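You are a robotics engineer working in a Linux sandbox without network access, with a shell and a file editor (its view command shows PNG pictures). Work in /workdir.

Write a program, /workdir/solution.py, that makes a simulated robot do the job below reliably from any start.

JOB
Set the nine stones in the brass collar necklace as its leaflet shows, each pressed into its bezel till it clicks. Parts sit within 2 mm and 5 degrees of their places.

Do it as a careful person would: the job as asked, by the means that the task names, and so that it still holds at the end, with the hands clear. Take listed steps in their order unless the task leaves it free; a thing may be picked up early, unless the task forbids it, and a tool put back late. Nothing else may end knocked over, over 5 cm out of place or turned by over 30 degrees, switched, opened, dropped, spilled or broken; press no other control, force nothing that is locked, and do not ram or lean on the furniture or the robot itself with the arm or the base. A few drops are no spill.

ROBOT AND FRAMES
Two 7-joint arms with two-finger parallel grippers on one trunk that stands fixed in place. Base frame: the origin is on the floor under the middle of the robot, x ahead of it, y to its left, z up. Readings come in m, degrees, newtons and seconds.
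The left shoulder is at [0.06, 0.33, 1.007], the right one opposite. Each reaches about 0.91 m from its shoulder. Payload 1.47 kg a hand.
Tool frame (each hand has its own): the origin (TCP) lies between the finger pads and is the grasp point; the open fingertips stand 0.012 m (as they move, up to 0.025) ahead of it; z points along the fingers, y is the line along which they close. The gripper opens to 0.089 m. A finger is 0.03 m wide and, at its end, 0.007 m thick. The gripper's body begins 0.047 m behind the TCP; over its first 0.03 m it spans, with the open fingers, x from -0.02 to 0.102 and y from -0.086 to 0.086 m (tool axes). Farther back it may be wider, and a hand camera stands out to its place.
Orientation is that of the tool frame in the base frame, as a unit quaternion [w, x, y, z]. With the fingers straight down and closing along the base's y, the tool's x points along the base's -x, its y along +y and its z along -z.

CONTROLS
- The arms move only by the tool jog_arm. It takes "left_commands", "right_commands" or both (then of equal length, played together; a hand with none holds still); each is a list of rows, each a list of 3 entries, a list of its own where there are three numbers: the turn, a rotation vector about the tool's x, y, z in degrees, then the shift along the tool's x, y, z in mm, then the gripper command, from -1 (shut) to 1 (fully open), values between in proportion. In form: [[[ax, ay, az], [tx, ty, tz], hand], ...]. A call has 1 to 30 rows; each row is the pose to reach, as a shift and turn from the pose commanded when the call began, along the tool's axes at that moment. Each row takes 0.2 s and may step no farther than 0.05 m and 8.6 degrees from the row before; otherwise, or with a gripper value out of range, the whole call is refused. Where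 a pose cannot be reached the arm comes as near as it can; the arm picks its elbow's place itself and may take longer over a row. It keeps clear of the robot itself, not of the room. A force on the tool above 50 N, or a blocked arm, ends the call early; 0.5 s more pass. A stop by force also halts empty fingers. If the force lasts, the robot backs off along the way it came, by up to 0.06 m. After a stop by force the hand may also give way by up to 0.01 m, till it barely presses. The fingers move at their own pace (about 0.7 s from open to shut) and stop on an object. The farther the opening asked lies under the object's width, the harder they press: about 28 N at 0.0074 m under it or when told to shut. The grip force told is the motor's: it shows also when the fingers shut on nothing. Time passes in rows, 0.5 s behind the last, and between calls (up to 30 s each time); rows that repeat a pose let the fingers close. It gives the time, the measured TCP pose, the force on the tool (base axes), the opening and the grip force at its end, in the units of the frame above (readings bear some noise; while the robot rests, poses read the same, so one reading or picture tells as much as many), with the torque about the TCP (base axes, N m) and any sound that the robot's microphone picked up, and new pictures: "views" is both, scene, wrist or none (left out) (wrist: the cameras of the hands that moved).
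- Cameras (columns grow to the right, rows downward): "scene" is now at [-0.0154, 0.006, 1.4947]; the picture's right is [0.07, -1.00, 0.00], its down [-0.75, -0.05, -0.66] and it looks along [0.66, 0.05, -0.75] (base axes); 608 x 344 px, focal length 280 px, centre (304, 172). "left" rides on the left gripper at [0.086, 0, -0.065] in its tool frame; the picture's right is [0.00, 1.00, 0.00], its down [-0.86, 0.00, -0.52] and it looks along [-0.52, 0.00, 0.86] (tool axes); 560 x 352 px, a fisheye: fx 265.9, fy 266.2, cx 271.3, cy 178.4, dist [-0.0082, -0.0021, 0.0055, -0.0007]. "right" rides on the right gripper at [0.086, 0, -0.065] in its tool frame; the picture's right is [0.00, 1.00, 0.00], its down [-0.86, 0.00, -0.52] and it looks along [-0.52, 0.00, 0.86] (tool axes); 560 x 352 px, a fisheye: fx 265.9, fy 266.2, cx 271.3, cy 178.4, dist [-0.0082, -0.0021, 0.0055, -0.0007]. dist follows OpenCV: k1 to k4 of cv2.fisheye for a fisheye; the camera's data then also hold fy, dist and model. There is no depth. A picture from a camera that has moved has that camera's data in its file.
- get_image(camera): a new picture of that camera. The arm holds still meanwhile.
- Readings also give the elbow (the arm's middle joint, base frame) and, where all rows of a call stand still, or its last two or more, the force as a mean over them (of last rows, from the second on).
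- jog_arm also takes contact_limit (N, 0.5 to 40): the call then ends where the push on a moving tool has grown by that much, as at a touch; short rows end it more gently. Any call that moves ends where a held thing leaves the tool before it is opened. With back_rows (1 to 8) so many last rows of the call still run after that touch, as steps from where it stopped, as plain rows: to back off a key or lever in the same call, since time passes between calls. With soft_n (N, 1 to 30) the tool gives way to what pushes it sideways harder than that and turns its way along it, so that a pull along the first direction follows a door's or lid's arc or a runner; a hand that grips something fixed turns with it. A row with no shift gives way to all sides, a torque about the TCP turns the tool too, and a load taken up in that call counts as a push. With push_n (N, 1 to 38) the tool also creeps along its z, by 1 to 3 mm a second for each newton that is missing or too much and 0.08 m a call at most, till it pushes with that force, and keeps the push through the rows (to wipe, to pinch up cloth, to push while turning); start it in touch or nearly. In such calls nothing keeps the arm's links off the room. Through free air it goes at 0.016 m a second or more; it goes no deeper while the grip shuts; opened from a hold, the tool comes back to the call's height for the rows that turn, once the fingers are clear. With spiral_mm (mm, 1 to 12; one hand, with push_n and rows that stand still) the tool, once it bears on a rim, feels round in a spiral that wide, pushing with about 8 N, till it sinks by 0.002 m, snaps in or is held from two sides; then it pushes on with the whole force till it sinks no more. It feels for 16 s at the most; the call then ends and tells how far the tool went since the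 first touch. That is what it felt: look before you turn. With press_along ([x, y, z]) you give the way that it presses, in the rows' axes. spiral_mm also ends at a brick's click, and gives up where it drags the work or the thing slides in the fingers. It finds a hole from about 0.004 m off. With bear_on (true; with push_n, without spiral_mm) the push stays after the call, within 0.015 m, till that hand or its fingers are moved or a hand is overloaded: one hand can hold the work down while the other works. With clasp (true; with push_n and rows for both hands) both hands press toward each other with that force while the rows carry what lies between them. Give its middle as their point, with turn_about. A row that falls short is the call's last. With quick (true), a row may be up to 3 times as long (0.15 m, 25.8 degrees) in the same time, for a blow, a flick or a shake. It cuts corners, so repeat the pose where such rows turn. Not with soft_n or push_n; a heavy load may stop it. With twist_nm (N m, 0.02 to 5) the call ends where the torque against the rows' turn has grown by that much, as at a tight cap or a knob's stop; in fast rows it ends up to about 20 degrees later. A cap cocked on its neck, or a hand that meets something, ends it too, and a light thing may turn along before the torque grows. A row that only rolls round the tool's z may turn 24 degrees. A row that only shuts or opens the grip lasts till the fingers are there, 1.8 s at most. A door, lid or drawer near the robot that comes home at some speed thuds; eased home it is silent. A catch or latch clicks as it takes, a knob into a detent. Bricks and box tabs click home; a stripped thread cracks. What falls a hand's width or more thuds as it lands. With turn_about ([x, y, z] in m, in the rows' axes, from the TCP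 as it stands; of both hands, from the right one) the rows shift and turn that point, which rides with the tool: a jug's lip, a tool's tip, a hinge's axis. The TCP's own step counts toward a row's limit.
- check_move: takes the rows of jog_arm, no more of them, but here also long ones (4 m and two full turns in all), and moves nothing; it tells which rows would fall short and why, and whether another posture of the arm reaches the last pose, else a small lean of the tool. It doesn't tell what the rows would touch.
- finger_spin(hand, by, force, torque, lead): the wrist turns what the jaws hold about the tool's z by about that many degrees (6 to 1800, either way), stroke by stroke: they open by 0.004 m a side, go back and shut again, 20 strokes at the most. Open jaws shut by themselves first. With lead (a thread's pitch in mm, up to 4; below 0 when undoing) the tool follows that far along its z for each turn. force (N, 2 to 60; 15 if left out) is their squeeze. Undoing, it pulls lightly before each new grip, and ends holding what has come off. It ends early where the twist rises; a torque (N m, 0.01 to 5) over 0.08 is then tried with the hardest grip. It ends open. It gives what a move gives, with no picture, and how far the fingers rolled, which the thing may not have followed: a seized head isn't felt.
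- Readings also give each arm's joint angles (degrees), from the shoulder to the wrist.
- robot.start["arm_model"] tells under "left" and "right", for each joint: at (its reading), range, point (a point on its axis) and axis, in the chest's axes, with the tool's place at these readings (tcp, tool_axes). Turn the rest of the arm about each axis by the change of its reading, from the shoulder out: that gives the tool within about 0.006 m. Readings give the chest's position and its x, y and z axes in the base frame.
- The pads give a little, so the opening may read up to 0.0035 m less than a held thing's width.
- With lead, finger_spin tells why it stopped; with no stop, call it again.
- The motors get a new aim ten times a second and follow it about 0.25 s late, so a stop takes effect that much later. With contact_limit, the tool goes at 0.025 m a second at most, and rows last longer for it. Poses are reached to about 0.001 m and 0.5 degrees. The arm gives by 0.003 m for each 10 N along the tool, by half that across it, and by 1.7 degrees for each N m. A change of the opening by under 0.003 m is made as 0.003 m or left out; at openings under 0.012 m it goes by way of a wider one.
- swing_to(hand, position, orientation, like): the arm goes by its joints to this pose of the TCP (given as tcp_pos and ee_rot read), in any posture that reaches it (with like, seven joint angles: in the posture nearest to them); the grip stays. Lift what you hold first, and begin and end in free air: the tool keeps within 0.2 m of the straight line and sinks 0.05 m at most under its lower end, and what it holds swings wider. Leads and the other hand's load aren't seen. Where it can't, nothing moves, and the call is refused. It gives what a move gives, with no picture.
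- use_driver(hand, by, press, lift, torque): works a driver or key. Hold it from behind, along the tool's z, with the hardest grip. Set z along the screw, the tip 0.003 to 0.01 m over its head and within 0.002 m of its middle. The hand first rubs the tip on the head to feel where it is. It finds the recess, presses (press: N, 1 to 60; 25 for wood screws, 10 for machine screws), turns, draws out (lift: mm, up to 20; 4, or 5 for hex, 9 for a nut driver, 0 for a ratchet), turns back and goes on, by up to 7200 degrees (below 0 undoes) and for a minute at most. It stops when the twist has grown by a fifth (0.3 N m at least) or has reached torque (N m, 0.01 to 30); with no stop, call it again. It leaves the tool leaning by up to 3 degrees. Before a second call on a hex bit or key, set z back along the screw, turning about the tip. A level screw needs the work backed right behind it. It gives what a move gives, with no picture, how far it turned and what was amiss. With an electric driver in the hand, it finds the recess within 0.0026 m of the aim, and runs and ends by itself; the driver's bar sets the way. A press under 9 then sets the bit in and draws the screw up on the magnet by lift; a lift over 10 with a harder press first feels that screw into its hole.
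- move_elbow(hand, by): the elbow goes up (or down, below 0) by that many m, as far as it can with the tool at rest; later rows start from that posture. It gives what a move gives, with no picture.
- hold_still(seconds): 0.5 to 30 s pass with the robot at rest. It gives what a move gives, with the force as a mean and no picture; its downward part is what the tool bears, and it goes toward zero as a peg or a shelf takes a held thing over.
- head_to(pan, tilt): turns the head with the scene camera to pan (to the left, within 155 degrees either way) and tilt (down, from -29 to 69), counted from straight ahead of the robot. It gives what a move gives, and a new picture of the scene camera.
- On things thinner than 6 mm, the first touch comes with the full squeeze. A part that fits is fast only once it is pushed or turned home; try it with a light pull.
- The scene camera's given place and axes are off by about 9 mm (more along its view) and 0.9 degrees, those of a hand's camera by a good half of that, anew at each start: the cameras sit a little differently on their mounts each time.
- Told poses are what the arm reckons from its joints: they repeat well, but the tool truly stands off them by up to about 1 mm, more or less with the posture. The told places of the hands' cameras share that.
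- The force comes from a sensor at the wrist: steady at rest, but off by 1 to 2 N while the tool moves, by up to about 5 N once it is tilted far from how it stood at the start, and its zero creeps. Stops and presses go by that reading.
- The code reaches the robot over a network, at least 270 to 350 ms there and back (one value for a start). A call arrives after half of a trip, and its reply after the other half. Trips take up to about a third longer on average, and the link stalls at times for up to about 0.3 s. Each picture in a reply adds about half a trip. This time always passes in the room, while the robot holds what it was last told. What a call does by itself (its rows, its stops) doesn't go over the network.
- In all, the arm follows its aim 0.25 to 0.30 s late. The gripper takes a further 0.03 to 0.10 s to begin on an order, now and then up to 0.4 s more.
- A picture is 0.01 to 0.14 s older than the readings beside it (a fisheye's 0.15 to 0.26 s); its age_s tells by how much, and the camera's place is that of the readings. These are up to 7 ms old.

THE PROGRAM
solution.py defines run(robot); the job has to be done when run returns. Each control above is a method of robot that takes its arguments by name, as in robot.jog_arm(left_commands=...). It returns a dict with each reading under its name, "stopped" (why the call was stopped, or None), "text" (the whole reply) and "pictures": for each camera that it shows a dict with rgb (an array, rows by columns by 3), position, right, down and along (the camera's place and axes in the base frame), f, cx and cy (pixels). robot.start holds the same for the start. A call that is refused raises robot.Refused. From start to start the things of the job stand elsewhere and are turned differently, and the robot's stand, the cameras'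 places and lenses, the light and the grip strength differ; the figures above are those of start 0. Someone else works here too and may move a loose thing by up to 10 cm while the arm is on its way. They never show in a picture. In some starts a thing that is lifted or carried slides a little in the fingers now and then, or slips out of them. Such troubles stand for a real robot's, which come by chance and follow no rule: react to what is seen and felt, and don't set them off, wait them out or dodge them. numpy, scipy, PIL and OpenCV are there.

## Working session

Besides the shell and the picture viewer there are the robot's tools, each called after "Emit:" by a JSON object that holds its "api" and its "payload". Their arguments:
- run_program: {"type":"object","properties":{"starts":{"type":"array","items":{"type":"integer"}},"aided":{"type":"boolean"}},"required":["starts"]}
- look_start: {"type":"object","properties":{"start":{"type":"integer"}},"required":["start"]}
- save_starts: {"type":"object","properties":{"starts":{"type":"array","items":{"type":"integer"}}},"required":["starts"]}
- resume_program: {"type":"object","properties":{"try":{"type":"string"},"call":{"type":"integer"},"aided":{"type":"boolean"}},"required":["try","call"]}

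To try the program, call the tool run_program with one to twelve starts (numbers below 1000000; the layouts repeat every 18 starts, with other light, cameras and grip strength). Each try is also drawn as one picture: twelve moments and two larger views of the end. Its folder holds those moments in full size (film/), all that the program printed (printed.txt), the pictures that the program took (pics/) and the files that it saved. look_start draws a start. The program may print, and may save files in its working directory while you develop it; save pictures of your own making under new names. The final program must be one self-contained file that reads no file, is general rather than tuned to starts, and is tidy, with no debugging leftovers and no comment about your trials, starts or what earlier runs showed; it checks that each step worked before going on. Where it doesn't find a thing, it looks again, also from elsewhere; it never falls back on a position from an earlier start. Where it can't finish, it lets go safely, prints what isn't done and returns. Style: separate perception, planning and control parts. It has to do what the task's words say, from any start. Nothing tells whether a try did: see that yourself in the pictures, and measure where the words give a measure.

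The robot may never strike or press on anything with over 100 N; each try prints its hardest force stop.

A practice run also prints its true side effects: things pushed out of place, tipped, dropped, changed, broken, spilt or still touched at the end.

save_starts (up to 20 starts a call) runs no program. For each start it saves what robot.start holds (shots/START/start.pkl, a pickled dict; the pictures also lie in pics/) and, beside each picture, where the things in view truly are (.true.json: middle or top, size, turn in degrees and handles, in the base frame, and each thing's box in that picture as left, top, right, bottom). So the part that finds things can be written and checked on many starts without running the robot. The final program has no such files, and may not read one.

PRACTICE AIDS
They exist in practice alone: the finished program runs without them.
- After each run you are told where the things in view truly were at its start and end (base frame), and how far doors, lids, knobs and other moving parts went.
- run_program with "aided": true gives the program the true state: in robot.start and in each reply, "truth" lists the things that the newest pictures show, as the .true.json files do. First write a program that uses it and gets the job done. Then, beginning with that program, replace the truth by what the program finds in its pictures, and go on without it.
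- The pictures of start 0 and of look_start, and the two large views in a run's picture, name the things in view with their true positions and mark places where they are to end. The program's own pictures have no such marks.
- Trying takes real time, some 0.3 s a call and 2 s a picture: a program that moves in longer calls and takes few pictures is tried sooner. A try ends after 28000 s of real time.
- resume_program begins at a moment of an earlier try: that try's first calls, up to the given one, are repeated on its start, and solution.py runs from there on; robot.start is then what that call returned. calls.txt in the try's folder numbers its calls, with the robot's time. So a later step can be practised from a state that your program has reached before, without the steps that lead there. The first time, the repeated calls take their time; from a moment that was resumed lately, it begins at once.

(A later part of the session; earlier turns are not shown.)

```bash
cd /workdir && cat src/g_control.py src/h_job.py
```

```text
# ======================================================================================
# Control
# ======================================================================================

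TOUCH = 4.0                     # newtons
PRESS_FORCES = (5, 10, 16, 22, 28, 34, 40, 45, 47)
STIFFNESS = 1.7 / MM            # of the arm, downward (N/m)
SIDE_GIVE = 0.25 * MM           # of the arm, sideways (m/N)


class Trouble(Exception):
    """A step did not work; the job looks again and goes on from what it sees."""


class Arm:
    """One arm with its gripper and its camera."""

    def __init__(self, robot, side):
        self.robot, self.side = robot, side
        self.reply = robot.start
        self.aim = self.tool                # the pose that the arm is told to hold
        self.grip = 1.0
        self.mount = np.zeros(6)
        self.clicks = 0

    def read(self, name):
        return np.array(self.reply[f"{self.side}_{name}"], float)

    @property
    def tool(self):
        w, x, y, z = self.read("ee_rot")
        return Pose(self.read("tcp_pos"), Rotation.from_quat([x, y, z, w]).as_matrix())

    @property
    def stance(self):
        return stance_of(self.tool)

    @property
    def opening(self):
        return float(self.read("opening"))

    @property
    def holding(self):
        return self.grip == -1.0 and self.opening > 9 * MM

    def jog(self, poses, **options):
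        """One call through these tool poses; gives the reason if it was stopped."""
        rows = [[Rotation.from_matrix(self.aim.axes.T @ pose.axes).as_rotvec(degrees=True).tolist(),
                 (self.aim.local(pose.origin) / MM).tolist(), self.grip] for pose in poses]
        try:
            self.reply = self.robot.jog_arm(**{f"{self.side}_commands": rows}, **options)
        except self.robot.Refused as refusal:
            raise Trouble(f"a move was refused: {refusal}") from refusal
        self.clicks += any(line.startswith("heard") and ("snap" in line or "click" in line)
                           for line in self.reply["text"].splitlines())
        self.aim = self.tool if self.reply["stopped"] or "push_n" in options else poses[-1]
        return self.reply["stopped"]

    def follow(self, stances):
        poses = [stance.tool for stance in stances + stances[-1:]]
        for first in range(0, len(poses), 25):
            stopped = self.jog(poses[first:first + 25])
            if stopped:
                raise Trouble(stopped)
        if np.linalg.norm(self.tool.origin - self.aim.origin) > 4 * MM:
            self.aim = self.tool
            raise Trouble(f"the {self.side} arm fell short")

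    def beside(self, goal):
        """The goal with its yaw counted the short way round from the present one."""
        yaw = stance_of(self.aim).yaw
        return Stance(goal.tip, yaw + wrap(goal.yaw - yaw), goal.lean)

    def move(self, goal, step=20 * MM):
        self.follow(between(stance_of(self.aim), self.beside(goal), step))

    def rise(self, z):
        if self.stance.tip[2] < z - 2 * MM:
            self.move(stance_of(self.aim).at_least(z))

    def travel(self, goal, travel_z, obstacles):
        start = stance_of(self.aim)
        goal = unwound(self.side, start, self.read("joint angles")[6], goal)
        self.follow(route(self.side, start, goal, travel_z, self.opening, obstacles))

    def feel(self, goal, slow):
        """Go straight to the goal, slowly for the last part; says whether a touch ended the move."""
        goal = self.beside(goal)
        for _ in range(4):
            start, before = stance_of(self.aim), self.tool.origin
            distance = np.linalg.norm(goal.tip - start.tip)
            brake = start.toward(goal, max(1 - slow / max(distance, 1e-6), 0))
            stances = between(start, brake, max(5 * MM, distance / 14)) + between(brake, goal, max(1.3 * MM, slow / 13))
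            stopped = self.jog([stance.tool for stance in stances + [goal]], contact_limit=TOUCH)
            if not stopped:
                return False
            if "as much as was asked" not in stopped:
                raise Trouble(stopped)
            if np.linalg.norm(self.tool.origin - before) < 0.8 * MM:
                break
        return True

    def set_opening(self, opening):
        """An opening of 0 shuts the fingers with their full force."""
        self.grip = float(np.clip(2 * opening / FULL_OPENING - 1, -1, 1))
        self.jog([self.aim] * 3)

    def press(self):
        """Push straight down from a touch, harder step by step, till it clicks; says whether it did."""
        clicks, rest, force = self.clicks, self.read("ft_force"), np.zeros(3)
        slack = self.aim.origin - self.tool.origin
        for goal in PRESS_FORCES:
            stretch = self.aim.origin - self.tool.origin - slack + SIDE_GIVE * force * [1, 1, 0]
            stretch = stretch * goal / force[2] if force[2] > 0.45 * goal else stretch - UP * (goal - force[2]) / STIFFNESS
            step = self.tool.origin + slack + stretch - self.aim.origin
            step *= min(1.0, 6 * MM / np.linalg.norm(step))
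            stopped = self.jog([self.aim.shifted(step * part) for part in (0.33, 0.67, 1, 1, 1)])
            force = self.read("ft_force") - rest
            if stopped or self.clicks > clicks:
                break
        return self.clicks > clicks

    def look(self):
        view = View(self.robot.get_image(camera=self.side)["pictures"][self.side], self.mount)
        if self.opening > 70 * MM:
            for corners in box_corners(hand_boxes(self.opening)[4:]):
                view.hide(self.tool.place(corners))
        return view


# ======================================================================================
# The job
# ======================================================================================

TRAVEL_Z = TABLE_Z + PLATE_HEIGHT + STONE_HEIGHT + 21 * MM      # fingertips; a held stone clears set ones
LOOKOUT_Z = TABLE_Z + 0.1
# Where a hand looks over its half of the table from: aim (from the middle, outward), yaw and lean.
OVERVIEWS = (((0.0, 0.31), 70, 20), ((0.04, 0.22), 40, 15), ((0.1, 0.06), 5, -5), ((-0.06, 0.06), 30, 10))
CALIBRATION_TURNS = ((40, -10), (100, 20), (160, -10), (210, 25), (260, 0))
ATTEMPTS = 16                   # for each stone


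class Job:
    """What the robot knows of the table, and the steps that it takes."""

    def __init__(self, robot):
        self.robot = robot
        self.arms = {side: Arm(robot, side) for side in HANDED}
        self.collar = self.leaflet = self.mat = self.middle = None
        self.loose = []             # sightings of stones that are not set
        self.done = []              # kind and bezel angle of the stones that are
        self.searches = 0           # since the last stone was set

    # ------------------------------------------------------------------------ the table as known

    def seats(self, kind):
        return {angle: seat(self.collar, angle) for angle in kind.bezel_angles if (kind, angle) not in self.done}

    def furniture(self):
        return np.vstack([leaflet_points(self.leaflet), block_points(self.collar)])

    def obstacles(self):
        return np.vstack([self.furniture()] + [sighting_points(sighting) for sighting in self.loose]
                         + [seat(self.collar, angle).place(kind.points[::3]) for kind, angle in self.done])

    def pad_spot(self):
        spots = self.collar.place(PAD_SPOTS - UP * PAD_DEPTH)
        return max(spots, key=lambda spot: min([60 * MM] + [np.linalg.norm(s.place - spot) for s in self.loose]))

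    def note_stones(self, views, low, high):
        """Replace what is known of the loose stones between two corners by what the views show."""
        def inside(place):
            return np.all(place[:2] > low[:2]) and np.all(place[:2] < high[:2])

        taken = [seat(self.collar, angle).origin for _, angle in self.done]
        seen = [s for s in survey(views, low - 30 * MM, high + 30 * MM, self.collar, self.leaflet)
                if inside(s.place) and all(np.linalg.norm(s.place - place) > 14 * MM for place in taken)]
        self.loose = [s for s in self.loose if not inside(s.place)] + seen

    def candidate(self, kind):
        """The likeliest loose stone of this kind; things off the mat count only after a vain search."""
        border = -15 * MM if self.searches < 3 else -0.12
        options = [s for s in self.loose if s.kind is kind and depth_in(self.mat, s.place) > border]
        return max(options, default=None, key=lambda s: min(s.strength, 0.25) + 0.02 * over_block(self.collar, s.place)
                   + 0.01 * s.strength + min(depth_in(self.mat, s.place), 0))

    # ------------------------------------------------------------------------ looking

    def travel(self, arm, goal, travel_z=TRAVEL_Z):
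        if goal is None:
            raise Trouble(f"the {arm.side} hand has no way there")
        arm.travel(goal, travel_z, leaflet_points(self.leaflet))

    def park(self, arm):
        if np.linalg.norm(arm.stance.tip - parking(arm.side).tip) > 0.02:
            self.travel(arm, parking(arm.side), LOOKOUT_Z)

    def take_turn(self, side):
        """The arm of this side, with the other one out of its way."""
        self.park(self.arms["left" if side == "right" else "right"])
        return self.arms[side]

    def look_from(self, arm, target, distance, yaw, lean):
        self.travel(arm, view_near(arm.side, target, distance, yaw, lean, self.furniture()), TRAVEL_Z + 20 * MM)
        return arm.look()

    def look_at_table(self):
        """Find the collar, the mat and the leaflet with the head's camera."""
        for arm in self.arms.values():
            arm.travel(parking(arm.side), parking(arm.side).tip[2], np.zeros((0, 3)))
        for pan, tilt in ((0, 50), (12, 42), (-12, 42), (0, 60)):
            view = View(self.robot.head_to(pan=pan, tilt=tilt)["pictures"]["scene"])
            self.collar, self.mat = search_collar(view, TABLE_Z + PLATE_HEIGHT), find_mat(view)
            self.leaflet = self.collar and search_leaflet(view, self.collar)
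            if self.leaflet and self.mat is not None:
                self.middle = np.append(block_middle(self.collar)[:2], TABLE_Z)
                return
        raise Trouble("the collar and its leaflet are not in sight")

    def overview(self, arm):
        handed, turn = HANDED[arm.side], self.searches // 2
        shift = rot_z(130.0 * turn)[:2, 0] * 0.07 * min(turn, 1)
        views = [self.look_from(arm, self.middle + np.append((aim + shift) * [1, handed], 0), 0.36, yaw * handed, lean)
                 for aim, yaw, lean in OVERVIEWS]
        self.note_leaflet(views)
        return views

    def note_leaflet(self, views):
        leaflet, score = fit_leaflet(views, self.leaflet, (0.045, 0.045, 5), (3 * MM, 3 * MM, 1.0))
        if score < 0.25:
            leaflet, score = fit_leaflet(views, self.leaflet, (0.12, 0.12, 20), (5 * MM, 6 * MM, 2.0))
        if score > 0.25:
            self.leaflet = leaflet

    def note_half(self, arm, views):
        low, high = self.mat.min(0) - 0.12, self.mat.max(0) + 0.12
        (low if arm.side == "left" else high)[1] = self.middle[1] - HANDED[arm.side] * 0.04
        self.note_stones(views, low, high)

    def note_collar(self, view):
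        """Fit the collar in this picture, where it was or wherever it now is; says whether it was found."""
        level = TABLE_Z + PLATE_HEIGHT
        collar, agreeing = fit_collar(view, Pose(np.append(self.collar.origin[:2], level), rot_z(self.collar.yaw)), (8, 4, 2, 2))
        if agreeing < 110:
            rough = search_collar(view, level)
            collar, agreeing = max((collar, agreeing), fit_collar(view, rough, (14, 8, 4, 2, 2)) if rough else (None, 0),
                                   key=lambda fit: fit[1])
        if agreeing >= 70:
            self.collar = Pose(collar.origin, rot_z(collar.yaw))
        return agreeing >= 70

    def find_collar(self, arm):
        for distance, turn in ((0.22, 0), (0.34, 0), (0.34, 60), (0.4, -60)):
            view = self.look_from(arm, block_middle(self.collar), distance, arm.stance.yaw + turn, 10.0)
            if self.note_collar(view):
                return view
        raise Trouble("the collar is not in sight")

    def calibrate_camera(self, arm):
        """Work out how the hand's camera sits, from views round the collar."""
        best = (np.inf, arm.mount, self.collar)
        for round_ in range(4):
            middle = block_middle(self.collar)
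            facing = heading(middle - SHOULDER[arm.side]) + 7.0 * round_
            views = [self.look_from(arm, middle, 0.215, facing + turn * HANDED[arm.side], lean)
                     for turn, lean in CALIBRATION_TURNS]
            rough = search_collar(views[-1], TABLE_Z + PLATE_HEIGHT) or self.collar
            mount, self.collar, worst = calibrate(views, rough)
            best = min(best, (worst, mount, self.collar), key=lambda result: result[0])
            if best[0] < (1.5 + round_) * MM:
                _, arm.mount, self.collar = best
                return
        raise Trouble(f"the {arm.side} camera's views of the collar do not agree")

    def get_bearings(self):
        self.look_at_table()
        for side in ("right", "left"):
            arm = self.take_turn(side)
            views = self.overview(arm)
            self.calibrate_camera(arm)
            for view in views:
                view.remount(arm.mount)
            self.note_leaflet(views)
            offset = block_middle(self.collar) - self.middle
            if side == "right" and np.linalg.norm(offset[:2]) < 35 * MM:
                self.mat = (self.mat + offset[:2]).astype(np.float32)
            self.note_half(arm, views)

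    def search(self):
        """Look over half of the table again: first the half that a hand is at, then the other."""
        arm = self.take_turn(max(self.arms, key=lambda side: (np.linalg.norm(
            self.arms[side].stance.tip - parking(side).tip) > 0.02) != bool(self.searches and self.searched == side)))
        views = self.overview(arm)
        self.note_collar(views[-1])
        self.note_half(arm, views)
        self.searches, self.searched = self.searches + 1, arm.side

    def examine(self, sighting):
        """Look at a stone from close by; gives it, and takes it off the list of sightings."""
        place = sighting.place
        sides = sorted(HANDED, key=lambda side: np.linalg.norm(place - SHOULDER[side])
                       + 0.06 * (np.linalg.norm(self.arms[side].stance.tip - parking(side).tip) < 0.02))
        self.loose.remove(sighting)
        arm = self.take_turn(sides[0])
        arm.set_opening(FULL_OPENING)
        views = []
        for stance in stone_views(arm.side, place, arm.stance.yaw, self.furniture()) or [None]:
            self.travel(arm, stance, stance.tip[2] if views else TRAVEL_Z)
            views.append(arm.look())
        self.note_stones(views, place - 60 * MM, place + 60 * MM)
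        near = [s for s in self.loose if s.kind is sighting.kind and np.linalg.norm(s.place - place) < 15 * MM]
        if not near:
            raise Trouble(f"the {sighting.kind.name} stone is not where it was")
        self.loose.remove(near[0])
        stone = locate_stone(views, sighting.kind, near[0].place, self.collar)
        if stone is None:
            raise Trouble(f"what lies there is not the {sighting.kind.name} stone")
        return arm, stone

    # ------------------------------------------------------------------------ handling

    def plan(self, arm, stone):
        """Straight into a bezel if that can be done, else by way of the pad."""
        sides = [arm.side, "left" if arm.side == "right" else "right"]
        obstacles, carries = self.obstacles(), []
        if stone.flat:
            for side in sides:
                carries.append(plan_setting(side, stone, self.seats(stone.kind), obstacles))
                if carries[-1] and carries[-1].cost < 6:
                    return carries[-1]
        if not (any(carries) and on_open_pad(self.collar, stone.pose.origin)):
            for side in sides:
                carries.append(plan_relaying(side, stone, self.pad_spot(), self.collar, obstacles))
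                if carries[-1] and carries[-1].cost < 12:
                    break
        carry = min(filter(None, carries), default=None, key=lambda carry: carry.cost + 8 * (not carry.into_bezel))
        if carry is None:
            raise Trouble(f"neither hand can take the {stone.kind.name} stone where it lies")
        return carry

    def pick(self, arm, stone, stance):
        """Take the stone and lift it; gives its pose in the tool frame, or None if it is fast."""
        arm.rise(TRAVEL_Z)
        width = stone.width(stance.axes[:, 1])
        arm.set_opening(width + PLAY)
        self.travel(arm, stance.shifted(UP * 18 * MM))
        seen = check_stone(arm.look(), stone)
        if seen is None or np.linalg.norm(seen.origin - stone.pose.origin) > 3 * MM:
            raise Trouble(f"the {stone.kind.name} stone has moved")
        stance = stance.shifted(seen.origin - stone.pose.origin)
        if arm.feel(stance, slow=18 * MM):
            if arm.stance.tip[2] > stance.tip[2] + 2.5 * MM:
                raise Trouble("something is in the way of the fingers")
            arm.move(arm.stance.shifted(UP * 0.5 * MM))
        held = arm.tool.inverse().times(seen)
        arm.set_opening(0.0)
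        if not arm.holding or (stone.flat and abs(arm.opening - width) > 4 * MM):
            arm.set_opening(width + PLAY)
            raise Trouble(f"the fingers missed the {stone.kind.name} stone")
        if on_plate(self.collar, seen.origin) and arm.feel(arm.stance.shifted(UP * 8 * MM), slow=8 * MM):
            arm.set_opening(width + RELEASE_PLAY)
            return None
        arm.rise(TRAVEL_Z)
        return Pose(held.origin * [1, 0, 1], held.axes) if stone.flat else held

    def lay_down(self, arm, kind, held, lean):
        """Lay the held stone on the pad."""
        for _ in range(4):
            before = self.pad_spot()
            stance = best_laying(arm.side, kind, held, lean, before, self.collar, self.obstacles())[1]
            self.travel(arm, stance and stance.at_least(TRAVEL_Z + FINGER_HALF * abs(np.sin(np.radians(lean)))))
            if not self.note_collar(arm.look()):
                self.find_collar(arm)
            if np.linalg.norm(self.pad_spot() - before) < 6 * MM:
                break
        else:
            raise Trouble("the collar does not stay in one place")
        self.travel(arm, stance.shifted(UP * 20 * MM))
        if not arm.feel(stance.shifted(-UP * 7 * MM), slow=14 * MM) or not arm.holding:
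            raise Trouble(f"the {kind.name} stone did not come down on the pad")
        place = arm.tool.place(held.origin)
        arm.set_opening(arm.opening + PLAY)
        self.loose.append(Sighting(kind, np.append(place[:2], self.collar.origin[2] + 7 * MM), 1.0))
        arm.rise(TRAVEL_Z)

    def line_up(self, arm, kind, held, lean):
        """Hold the stone over a bezel, as the camera sees both; gives the stance down in it, the bezel and the hold."""
        for _ in range(4):
            _, stance, angle = best_setting(arm.side, kind, held, lean, self.seats(kind), self.obstacles())
            if stance is None:
                return None
            self.travel(arm, stance.at_least(TRAVEL_Z))
            view = arm.look()
            if not self.note_collar(view):
                self.find_collar(arm)
                continue
            seen = check_stone(view, Stone(kind, arm.tool.times(held)))
            if seen is None or np.linalg.norm(seen.origin - arm.tool.place(held.origin)) > 2.5 * MM:
                return None
            seen = arm.tool.inverse().times(seen)
            final = min(setting_stances(kind, seen, lean, seat(self.collar, angle)),
                        key=lambda option: abs(wrap(option.yaw - stance.yaw)))
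            if np.linalg.norm(final.tip - stance.tip) < 5 * MM and abs(wrap(final.yaw - stance.yaw)) < 12:
                return final, angle
        return None

    def insert(self, arm, kind, held, lean):
        """Bring the held stone down into a bezel and let go; gives the bezel's angle, or None."""
        for attempt in range(3):
            lined_up = self.line_up(arm, kind, held, lean)
            if lined_up is None:
                return None
            stance, angle = lined_up
            arm.move(stance.shifted(UP * (STONE_HEIGHT + 2 * MM)))
            touched = arm.feel(stance.shifted(-UP * 3 * MM), slow=11 * MM)
            if touched and PROUD + 1.5 * MM < arm.stance.tip[2] - stance.tip[2] < RIM_HEIGHT + 2 * MM:
                arm.jog([arm.aim] * 3, push_n=8, spiral_mm=3, press_along=(-UP @ arm.aim.axes).tolist())
            if touched and arm.holding and abs(arm.stance.tip[2] - stance.tip[2] - PROUD) < 1.5 * MM:
                arm.set_opening(arm.opening + RELEASE_PLAY)
                arm.rise(TRAVEL_Z)
                return angle
            arm.rise(TRAVEL_Z)
            if not arm.holding:
                raise Trouble(f"the {kind.name} stone slipped out of the fingers")
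        return None

    def press_home(self, arm, kind, angle):
        """Press the stone that lies in this bezel with the shut fingertips till it clicks."""
        arm.rise(TRAVEL_Z)
        arm.set_opening(0.0)
        self.loose.append(Sighting(kind, seat(self.collar, angle).origin, 1.0))
        stance = best_pressing(arm.side, seat(self.collar, angle), arm.stance.yaw, self.furniture())
        self.travel(arm, stance and stance.at_least(TRAVEL_Z))
        clicks = arm.clicks
        if not arm.feel(stance.shifted(-UP * 4 * MM), slow=9 * MM) or abs(arm.stance.tip[2] - stance.tip[2]) > 2.5 * MM:
            raise Trouble(f"the {kind.name} stone is not down in its bezel")
        if arm.clicks == clicks and not arm.press():
            raise Trouble(f"the {kind.name} stone did not click")
        self.loose.pop()
        self.done.append((kind, angle))
        arm.rise(TRAVEL_Z)

    def bezel_under(self, stone):
        """The angle of the free bezel that the stone lies in, or None."""
        for angle, target in self.seats(stone.kind).items():
            if stone.pose.tilt < 12 and np.linalg.norm(stone.pose.origin - target.origin - UP * PROUD) < 2.5 * MM:
                return angle
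        return None

    def work_on(self, kind):
        """One step toward setting a stone of this kind."""
        sighting = self.candidate(kind)
        if sighting is None:
            self.search()
            return
        arm, stone = self.examine(sighting)
        angle = self.bezel_under(stone)
        if angle is None:
            carry = self.plan(arm, stone)
            arm = self.take_turn(carry.side)
            held = self.pick(arm, stone, carry.pick)
            angle = self.insert(arm, kind, held, carry.put.lean) if carry.into_bezel else None
            if angle is None:
                self.lay_down(arm, kind, held, carry.put.lean)
                return
        self.press_home(arm, kind, angle)

    def recover(self):
        for arm in self.arms.values():
            arm.aim = arm.tool
            arm.rise(TRAVEL_Z)

    def set_stone(self, kind):
        count, self.searches = len(self.done), 0
        for _ in range(ATTEMPTS):
            try:
                self.work_on(kind)
            except Trouble as trouble:
                print(trouble)
                self.recover()
            if len(self.done) > count:
                return
        raise Trouble(f"a {kind.name} stone could not be set")


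def run(robot):
    job = Job(robot)
    try:
        job.get_bearings()
        for kind in KINDS:
            for _ in kind.bezel_angles:
                job.set_stone(kind)
    except Trouble as trouble:
        print(f"Not done: {trouble}")
    for arm in job.arms.values():
        job.park(arm)
```

```bash
cd /workdir && cat src/c_vision.py src/d1_table.py src/d2_survey.py
```

```text
# ======================================================================================
# Perception
# ======================================================================================

class View:
    """A picture with its camera; `mount` corrects the told camera pose (shift, turn; camera axes)."""

    def __init__(self, picture, mount=np.zeros(6)):
        u, _, vt = np.linalg.svd(np.array([picture["right"], picture["down"], picture["along"]], float).T)
        self.told = Pose(np.array(picture["position"], float), u @ vt)
        self.rgb = np.asarray(picture["rgb"]).astype(np.float32)
        self.focal = np.array([picture["f"], picture.get("fy", picture["f"])], float)
        self.centre = np.array([picture["cx"], picture["cy"]], float)
        self.dist = picture["dist"] if picture.get("model") == "fisheye" else None
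        self.hidden = np.zeros(self.rgb.shape[:2], np.uint8)
        self.layers = {}
        self.remount(mount)

    def hide(self, corners):
        """Leave out the part of the picture that a convex body covers."""
        cv2.fillConvexPoly(self.hidden, cv2.convexHull(self.project(corners).round().astype(np.int32)), 1)

    def remount(self, mount):
        self.camera = self.told.times(Pose(mount[:3], rot_vec(mount[3:6])))

    def _bend(self, angle):
        k, a2 = self.dist, angle * angle
        return 1 + a2 * (k[0] + a2 * (k[1] + a2 * (k[2] + a2 * k[3])))

    def project(self, points):
        p = self.camera.local(points)
        if self.dist is None:
            return p[..., :2] / np.maximum(p[..., 2:], 1e-3) * self.focal + self.centre
        radius = np.hypot(p[..., 0], p[..., 1]) + 1e-12
        angle = np.minimum(np.arctan2(radius, p[..., 2]), 1.5)
        return p[..., :2] * (angle * self._bend(angle) / radius)[..., None] * self.focal + self.centre

    def rays(self, pixels):
        m = (np.asarray(pixels, float) - self.centre) / self.focal
        if self.dist is None:
            return unit(np.concatenate([m, np.ones_like(m[..., :1])], -1)) @ self.camera.axes.T
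        bent = np.linalg.norm(m, axis=-1, keepdims=True) + 1e-12
        angle = bent
        for _ in range(5):
            angle = bent / self._bend(angle)
        return np.concatenate([m / bent * np.sin(angle), np.cos(angle)], -1) @ self.camera.axes.T

    def on_level(self, pixels, z):
        rays = self.rays(pixels)
        return self.camera.origin + rays * ((z - self.camera.origin[2]) / rays[..., 2:])

    def shows(self, pixels, margin=3):
        height, width = self.rgb.shape[:2]
        inside = np.all((pixels > margin) & (pixels < np.array([width, height]) - 1 - margin), -1)
        if self.dist is not None:
            inside &= np.linalg.norm(pixels - [width / 2, height / 2], axis=-1) < 0.49 * width - margin
        column, row = np.moveaxis(np.where(inside[..., None], pixels, 0).astype(int), -1, 0)
        return inside & (self.hidden[row, column] == 0)

    def sample(self, pixels, image=None):
        image = self.rgb if image is None else image
        flat = np.asarray(pixels, np.float32)
        return cv2.remap(image, flat[..., 0], flat[..., 1], cv2.INTER_CUBIC, borderMode=cv2.BORDER_REPLICATE)


PROFILE_STEP = 0.25     # pixels between samples across an edge


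def profiles(view, pixels, normals, reach):
    """Colours along each normal, and the offsets (pixels) at which they were taken."""
    offsets = np.arange(-reach, reach + 0.01, PROFILE_STEP)
    return view.sample(pixels[:, None] + normals[:, None] * offsets[:, None]), offsets


def peaks(strength, offsets):
    """Offset and height of the highest point of each row, to a fraction of a sample."""
    index = strength[:, 1:-1].argmax(1) + 1
    before, top, after = (strength[np.arange(len(index)), index + k] for k in (-1, 0, 1))
    fraction = np.clip(0.5 * (before - after) / np.minimum(before - 2 * top + after, -1e-6), -1, 1)
    return offsets[index] + fraction * PROFILE_STEP, top, index


def robust_fit(misfit, steps, prior_mean, prior_sigma, scale, rounds=3):
    """Gauss-Newton with Cauchy weights on misfit(x) (pixels), from x = 0; gives x and its covariance."""
    x = np.zeros(len(steps))
    base = misfit(x)
    slope = np.stack([(misfit(np.eye(len(x))[i] * step) - base) / step for i, step in enumerate(steps)], 1)
    stiffness = np.diag(1 / np.asarray(prior_sigma, float) ** 2)
    for _ in range(rounds + 2):
        weight = 1 / (1 + ((base + slope @ x) / scale) ** 2) / scale ** 2
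        normal = slope.T @ (slope * weight[:, None]) + stiffness
        x = np.linalg.solve(normal, stiffness @ prior_mean - slope.T @ (weight * base))
    return x, np.linalg.inv(normal)


# ---------------------------------------------------------------------------- the collar

OUTLINE, OUTLINE_NORMALS = plate_outline()


def yellowness(rgb):
    return (0.5 * (rgb[..., 0] + rgb[..., 1]) - rgb[..., 2]) / (rgb.mean(-1) + 15)


def level_grid(x_range, y_range, cell, z):
    x, y = np.meshgrid(np.arange(*x_range, cell), np.arange(*y_range, cell))
    return np.dstack([x, y, np.full_like(x, z)])


def search_collar(view, plate_z):
    """Rough pose of the collar anywhere on the table, by its brass arc on the dark pad."""
    cell, half = 3 * MM, 162 * MM
    grid = level_grid((0.1, 1.1), (-0.65, 0.65), cell, plate_z)
    pixels = view.project(grid)
    brass = np.clip((yellowness(view.sample(pixels)) - 0.1) / 0.4, 0, 1)
    evidence = ((brass - 0.4) * view.shows(pixels)).astype(np.float32)
    patch = level_grid((-half, half + cell / 2), (-half, half + cell / 2), cell, 0.0)
    best = (-np.inf, None)
    for yaw in np.arange(0.0, 360.0, 4.0):
        local = patch @ rot_z(yaw) + np.append(BLOCK_CENTRE, 0)
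        angle = np.degrees(np.arctan2(local[..., 0], -local[..., 1]))
        depth = plate_half_width(angle) - abs(np.hypot(local[..., 0], local[..., 1]) - ARC_RADIUS)
        plate = (depth > 0) & (abs(angle) < ARC_END)
        pad = np.all(abs(local[..., :2] - BLOCK_CENTRE) < BLOCK_HALF - 4 * MM, -1) & ~plate
        template = (plate / plate.sum() - pad / pad.sum()).astype(np.float32)
        _, score, _, (column, row) = cv2.minMaxLoc(cv2.matchTemplate(evidence, template, cv2.TM_CCORR))
        if score > best[0]:
            middle = grid[row + len(patch) // 2, column + len(patch) // 2]
            best = (score, Pose(middle - rot_z(yaw) @ np.append(BLOCK_CENTRE, 0), rot_z(yaw)))
    return best[1] if best[0] > 0.2 else None


def plate_edges(view, collar, reach):
    """Where the picture has brass-to-pad edges near the outline: model points, pixels, normals."""
    points = OUTLINE.copy()
    facing = ((collar.local(view.camera.origin) - points) * OUTLINE_NORMALS).sum(1) > 0
    points[facing, 2] -= PLATE_THICKNESS
    pixels = view.project(collar.place(points))
    along = unit(view.project(collar.place(points + np.cross(UP, OUTLINE_NORMALS) * 1e-4)) - pixels)
    normals = along[:, ::-1] * [-1, 1]
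    colours, offsets = profiles(view, pixels, normals, reach + 2)
    brass = colours @ np.array([0.75, 0.25, -0.8], np.float32)
    fall = -ndimage.gaussian_filter1d(brass, 2.5, axis=1, order=1)
    offset, height, index = peaks(fall[:, 8:-8], offsets[8:-8])
    rows = np.arange(len(index))
    inner, outer = yellowness(colours[rows, index]), yellowness(colours[rows, index + 16])
    good = view.shows(pixels) & (height > 1.5) & (inner > 0.2) & (outer < 0.6 * inner) & (outer < 0.3)
    return points[good], (pixels + normals * offset[:, None])[good], normals[good]


def edge_misfit(view, pose, edges, bias):
    points, pixels, normals = edges
    return ((view.project(pose.place(points)) - pixels) * normals).sum(1) + bias


def fit_collar(view, guess, reaches=(6, 3, 2), slack=1.0):
    """The collar's pose in one picture, and how many outline points agree with it.

    Height and tilt may leave those of the guess by `slack` times what the arm's readings can be off.
    """
    sigma = np.array([0.02, 0.02, 0.5 * MM * slack, 0.002 * slack, 0.002 * slack, 0.2, 0.3])
    total, agreeing = np.zeros(7), 0
    for reach in reaches:
        pose = guess.nudged(total)
        edges = plate_edges(view, pose, reach)
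        if len(edges[0]) < 20:
            return guess, 0
        step, _ = robust_fit(lambda x: edge_misfit(view, guess.nudged(total + x), edges, total[6] + x[6]),
                             [1e-5] * 3 + [1e-4] * 3 + [0.1], -total, sigma, max(0.3, reach / 5))
        total += step
        agreeing = int((abs(edge_misfit(view, guess.nudged(total), edges, total[6])) < 0.6).sum())
    return guess.nudged(total), agreeing


def calibrate(views, collar):
    """The camera's mount and the collar's pose from views of the resting collar, and the worst misfit."""
    count = len(views)
    poses = [fit_collar(view, collar, (20, 12, 6, 3), slack=10)[0] for view in views]
    seen = [view.camera.inverse().times(pose) for view, pose in zip(views, poses)]
    mean_yaw = heading(sum(pose.axes[:, 0] for pose in poses))
    level = Pose(np.append(np.median([pose.origin[:2] for pose in poses], 0), collar.origin[2]), rot_z(mean_yaw))
    edges = [plate_edges(view, pose, 2) for view, pose in zip(views, poses)]
    if min(len(found[0]) for found in edges) < 40:
        return np.zeros(6), collar, np.inf

    def misfit(x):
        parts = []
        for i, view in enumerate(views):
            view.remount(x[:6])
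            parts.append(edge_misfit(view, level.nudged(x[6:12] + x[13 + 6 * i:19 + 6 * i]), edges[i], x[12]))
        return np.concatenate(parts)

    pose_steps = [1e-5] * 3 + [1e-4] * 3
    sigma = [4 * MM] * 3 + [0.008] * 3 + [0.02, 0.02, 0.5 * MM, 1e-3, 1e-3, 0.1, 0.3] \
        + ([0.25 * MM] * 3 + [0.0012] * 3) * count
    total = np.zeros(len(sigma))
    for scale in (4.0, 1.0, 0.3, 0.3):
        total += robust_fit(lambda x: misfit(total + x), pose_steps * 2 + [0.1] + pose_steps * count,
                            -total, sigma, scale)[0]
    misfit(total)
    collar = level.nudged(total[6:12])
    worst = max(np.linalg.norm(view.camera.times(pose).origin - collar.origin) for view, pose in zip(views, seen))
    return total[:6], Pose(collar.origin, rot_z(collar.yaw)), worst


# ---------------------------------------------------------------------------- the mat and the leaflet

def tones(rgb):
    """How magenta (rather than green), how warm (rather than blue) and how bright a colour is."""
    red, green, blue = np.moveaxis(np.log(np.maximum(rgb, 0) + 12), -1, 0)
    return np.stack([(red + blue) / 2 - green, red - blue, (red + green + blue) / 3], -1)


def mat_coloured(tone):
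    return (tone[..., 0] < -0.085) & (tone[..., 0] > -0.3) & (tone[..., 1] < 0.25)


def disc(radius):
    return cv2.getStructuringElement(cv2.MORPH_ELLIPSE, (2 * round(radius) + 1,) * 2)


def find_mat(view):
    """The four corners of the green mat that the work lies on."""
    grid = level_grid((0.1, 1.3), (-0.9, 0.9), 5 * MM, TABLE_Z)
    pixels = view.project(grid)
    mat = mat_coloured(tones(cv2.blur(view.sample(pixels), (3, 3)))) & view.shows(pixels)
    labels, count = ndimage.label(cv2.morphologyEx(mat.astype(np.uint8), cv2.MORPH_OPEN, disc(2)))
    sizes = np.bincount(labels.ravel(), minlength=2)
    large = np.isin(labels, 1 + np.flatnonzero(sizes[1:] > 400))
    if large.sum() < 3000:
        return None
    return cv2.boxPoints(cv2.minAreaRect(grid[large][:, :2].astype(np.float32)))


def depth_in(corners, point):
    """How far a point lies inside a polygon; below 0 outside."""
    return cv2.pointPolygonTest(corners, (float(point[0]), float(point[1])), True)


def leaflet_border(gap):
    """Pairs of points, this far inside and outside the edge of the leaflet's face, in its frame."""
    half, slope = LEAFLET_WIDTH / 2, np.tan(np.radians(LEAFLET_LEAN))
    pairs = [[(0, y, s * gap) for s in (1, -1)] for y in np.linspace(-0.96, 0.96, 24) * half]
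    pairs += [[(0, side * (half - s * gap), z) for s in (1, -1)]
              for side in (1, -1) for z in np.linspace(0.01, 0.11, 8)]
    pairs = np.array(pairs, float)
    pairs[..., 0] = pairs[..., 2] * slope
    return pairs


def fit_leaflet(views, guess, spans, steps):
    """The pose near the guess at which the leaflet's white margin stands out best, and how well it does."""
    border = leaflet_border(max(steps[0], 3 * MM))
    x, y = np.meshgrid(*(np.arange(-span, span + 1e-6, step) for span, step in zip(spans[:2], steps)))
    shifts = np.c_[x.ravel(), y.ravel(), np.zeros(x.size)]
    whiteness = [np.log(view.rgb.min(-1) + 12) for view in views]
    best = (-np.inf, guess)
    for turn in np.arange(-spans[2], spans[2] + 1e-6, steps[2]):
        turned = Pose(guess.origin, rot_z(guess.yaw + turn))
        points = turned.place(border).reshape(1, -1, 3) + shifts[:, None]
        total, count = 0.0, 1e-6
        for view, image in zip(views, whiteness):
            pixels = view.project(points)
            values, shown = view.sample(pixels, image), view.shows(pixels)
            shown = shown[:, 0::2] & shown[:, 1::2]
            total += (np.clip(values[:, 0::2] - values[:, 1::2], -0.5, 0.5) * shown).sum(1)
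            count += shown.sum(1)
        score = total / np.maximum(count, len(border))
        if score.max() > best[0]:
            best = (score.max(), turned.shifted(shifts[score.argmax()]))
    return best[1], best[0]


def search_leaflet(view, collar):
    """The leaflet, which stands beyond the collar and faces the robot."""
    guess = Pose(np.append(block_middle(collar)[:2] + [0.2, 0.0], TABLE_Z), np.eye(3))
    leaflet, score = fit_leaflet([view], guess, (0.2, 0.25, 30), (6 * MM, 8 * MM, 2.0))
    return leaflet if score > 0.15 else None


def behind_leaflet(leaflet, eye, points):
    eye, points = leaflet.local(eye), leaflet.local(points)
    normal = np.array([1.0, 0.0, -np.tan(np.radians(LEAFLET_LEAN))])
    beyond = points @ normal > -6 * MM
    part = (eye @ normal) / np.minimum((eye - points) @ normal, -1e-6)
    crossing = eye + part[..., None] * (points - eye)
    return beyond & (abs(crossing[..., 1]) < LEAFLET_WIDTH / 2 + 8 * MM) & (crossing[..., 2] < LEAFLET_HEIGHT + 0.01)


# ---------------------------------------------------------------------------- finding stones

SURVEY_CELL = 1.5 * MM
# The stones' tones, less those of the mat, and their areas (square mm); and how much these vary.
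STONE_LOOKS = {"purple": (0.62, -0.17, 0.0, 600), "pink": (0.46, 0.3, 0.35, 340), "red": (0.6, 0.82, -0.15, 260)}
LOOK_SPREAD = np.array([0.15, 0.13, 0.15, 130])


@dataclass(eq=False)
class Sighting:
    kind: Kind
    place: np.ndarray
    strength: float


def stand_out(tone, shown):
    """How far a stone-sized patch stands out of its surroundings as magenta, as green and as white."""
    magenta, warm, bright = np.moveaxis(tone, -1, 0)
    white = np.clip(1.6 - abs(magenta - 0.14) / 0.1, 0, 1) * np.clip(2.0 - abs(warm - 0.15) / 0.2, 0, 1) \
        * np.clip(bright / 0.4, 0, 1)
    maps = []
    for measure, width in ((np.maximum(magenta, 0.14), 26 * MM), (np.maximum(-magenta, 0.0), 22 * MM), (bright, 18 * MM)):
        core = cv2.morphologyEx(np.where(shown, measure, -9).astype(np.float32), cv2.MORPH_OPEN, disc(4.5 * MM / SURVEY_CELL))
        ground = cv2.morphologyEx(np.where(shown, measure, 9).astype(np.float32), cv2.MORPH_OPEN, disc(width / SURVEY_CELL))
        maps.append(np.clip(core - ground, 0, 1))
    return np.dstack([maps[0], 1.4 * maps[1], 0.7 * maps[2] * white])


def survey(views, low, high, collar, leaflet):
    """The stones that at least two of the views show between two corners of the table."""
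    grid = level_grid((low[0], high[0]), (low[1], high[1]), SURVEY_CELL, TABLE_Z + 12 * MM)
    grid[over_block(collar, grid), 2] = collar.origin[2] + 8 * MM
    layers = []
    for view in views:
        pixels = view.project(grid)
        rays = unit(view.camera.origin - grid)
        shown = view.shows(pixels) & ~behind_leaflet(leaflet, view.camera.origin, grid) & (rays[..., 2] > 0.45)
        whole = tones(view.rgb[::4, ::4])
        mat = whole[mat_coloured(whole)]
        tone = tones(cv2.medianBlur(view.sample(pixels), 5)) - (np.median(mat, 0) if len(mat) > 50 else (-0.16, -0.16, 4.75))
        layer = np.dstack([stand_out(tone, shown), tone])
        layer[cv2.erode(shown.astype(np.uint8), disc(4)) == 0] = np.nan
        layers.append(layer)
    layers = np.sort(np.array(layers, np.float32), axis=0)
    count = np.isfinite(layers[..., :1]).sum(0)
    rank = np.where(np.arange(6) < 3, count - 2, (count - 1) // 2)      # second best response, middle tone
    merged = np.where(count >= 2, np.take_along_axis(layers, np.maximum(rank, 0)[None], 0)[0], 0)
    merged[on_plate(collar, grid), 2] *= 0.35                           # brass glints white

    found = []
    for channel in range(3):
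        response = cv2.GaussianBlur(merged[..., channel], (0, 0), 2)
        tops = (response == cv2.dilate(response, disc(16 * MM / SURVEY_CELL))) & (response > 0.15)
        for row, column in np.argwhere(tops):
            strength = response[row, column]
            near = np.linalg.norm(grid - grid[row, column], axis=-1) < 24 * MM
            labels, _ = ndimage.label(near & (response > 0.55 * strength))
            patch = labels == labels[row, column]
            look = np.append(np.median(merged[patch][:, 3:], 0), patch.sum() * (SURVEY_CELL / MM) ** 2)
            name = ("", "green", "white")[channel] or min(
                STONE_LOOKS, key=lambda name: np.sum(((look - STONE_LOOKS[name]) / LOOK_SPREAD) ** 2))
            found.append(Sighting(KIND[name], grid[patch].mean(0), strength))
    kept = []
    for sighting in sorted(found, key=lambda s: -s.strength):
        if all(np.linalg.norm(sighting.place - other.place) > 15 * MM for other in kept):
            kept.append(sighting)
    return kept
```

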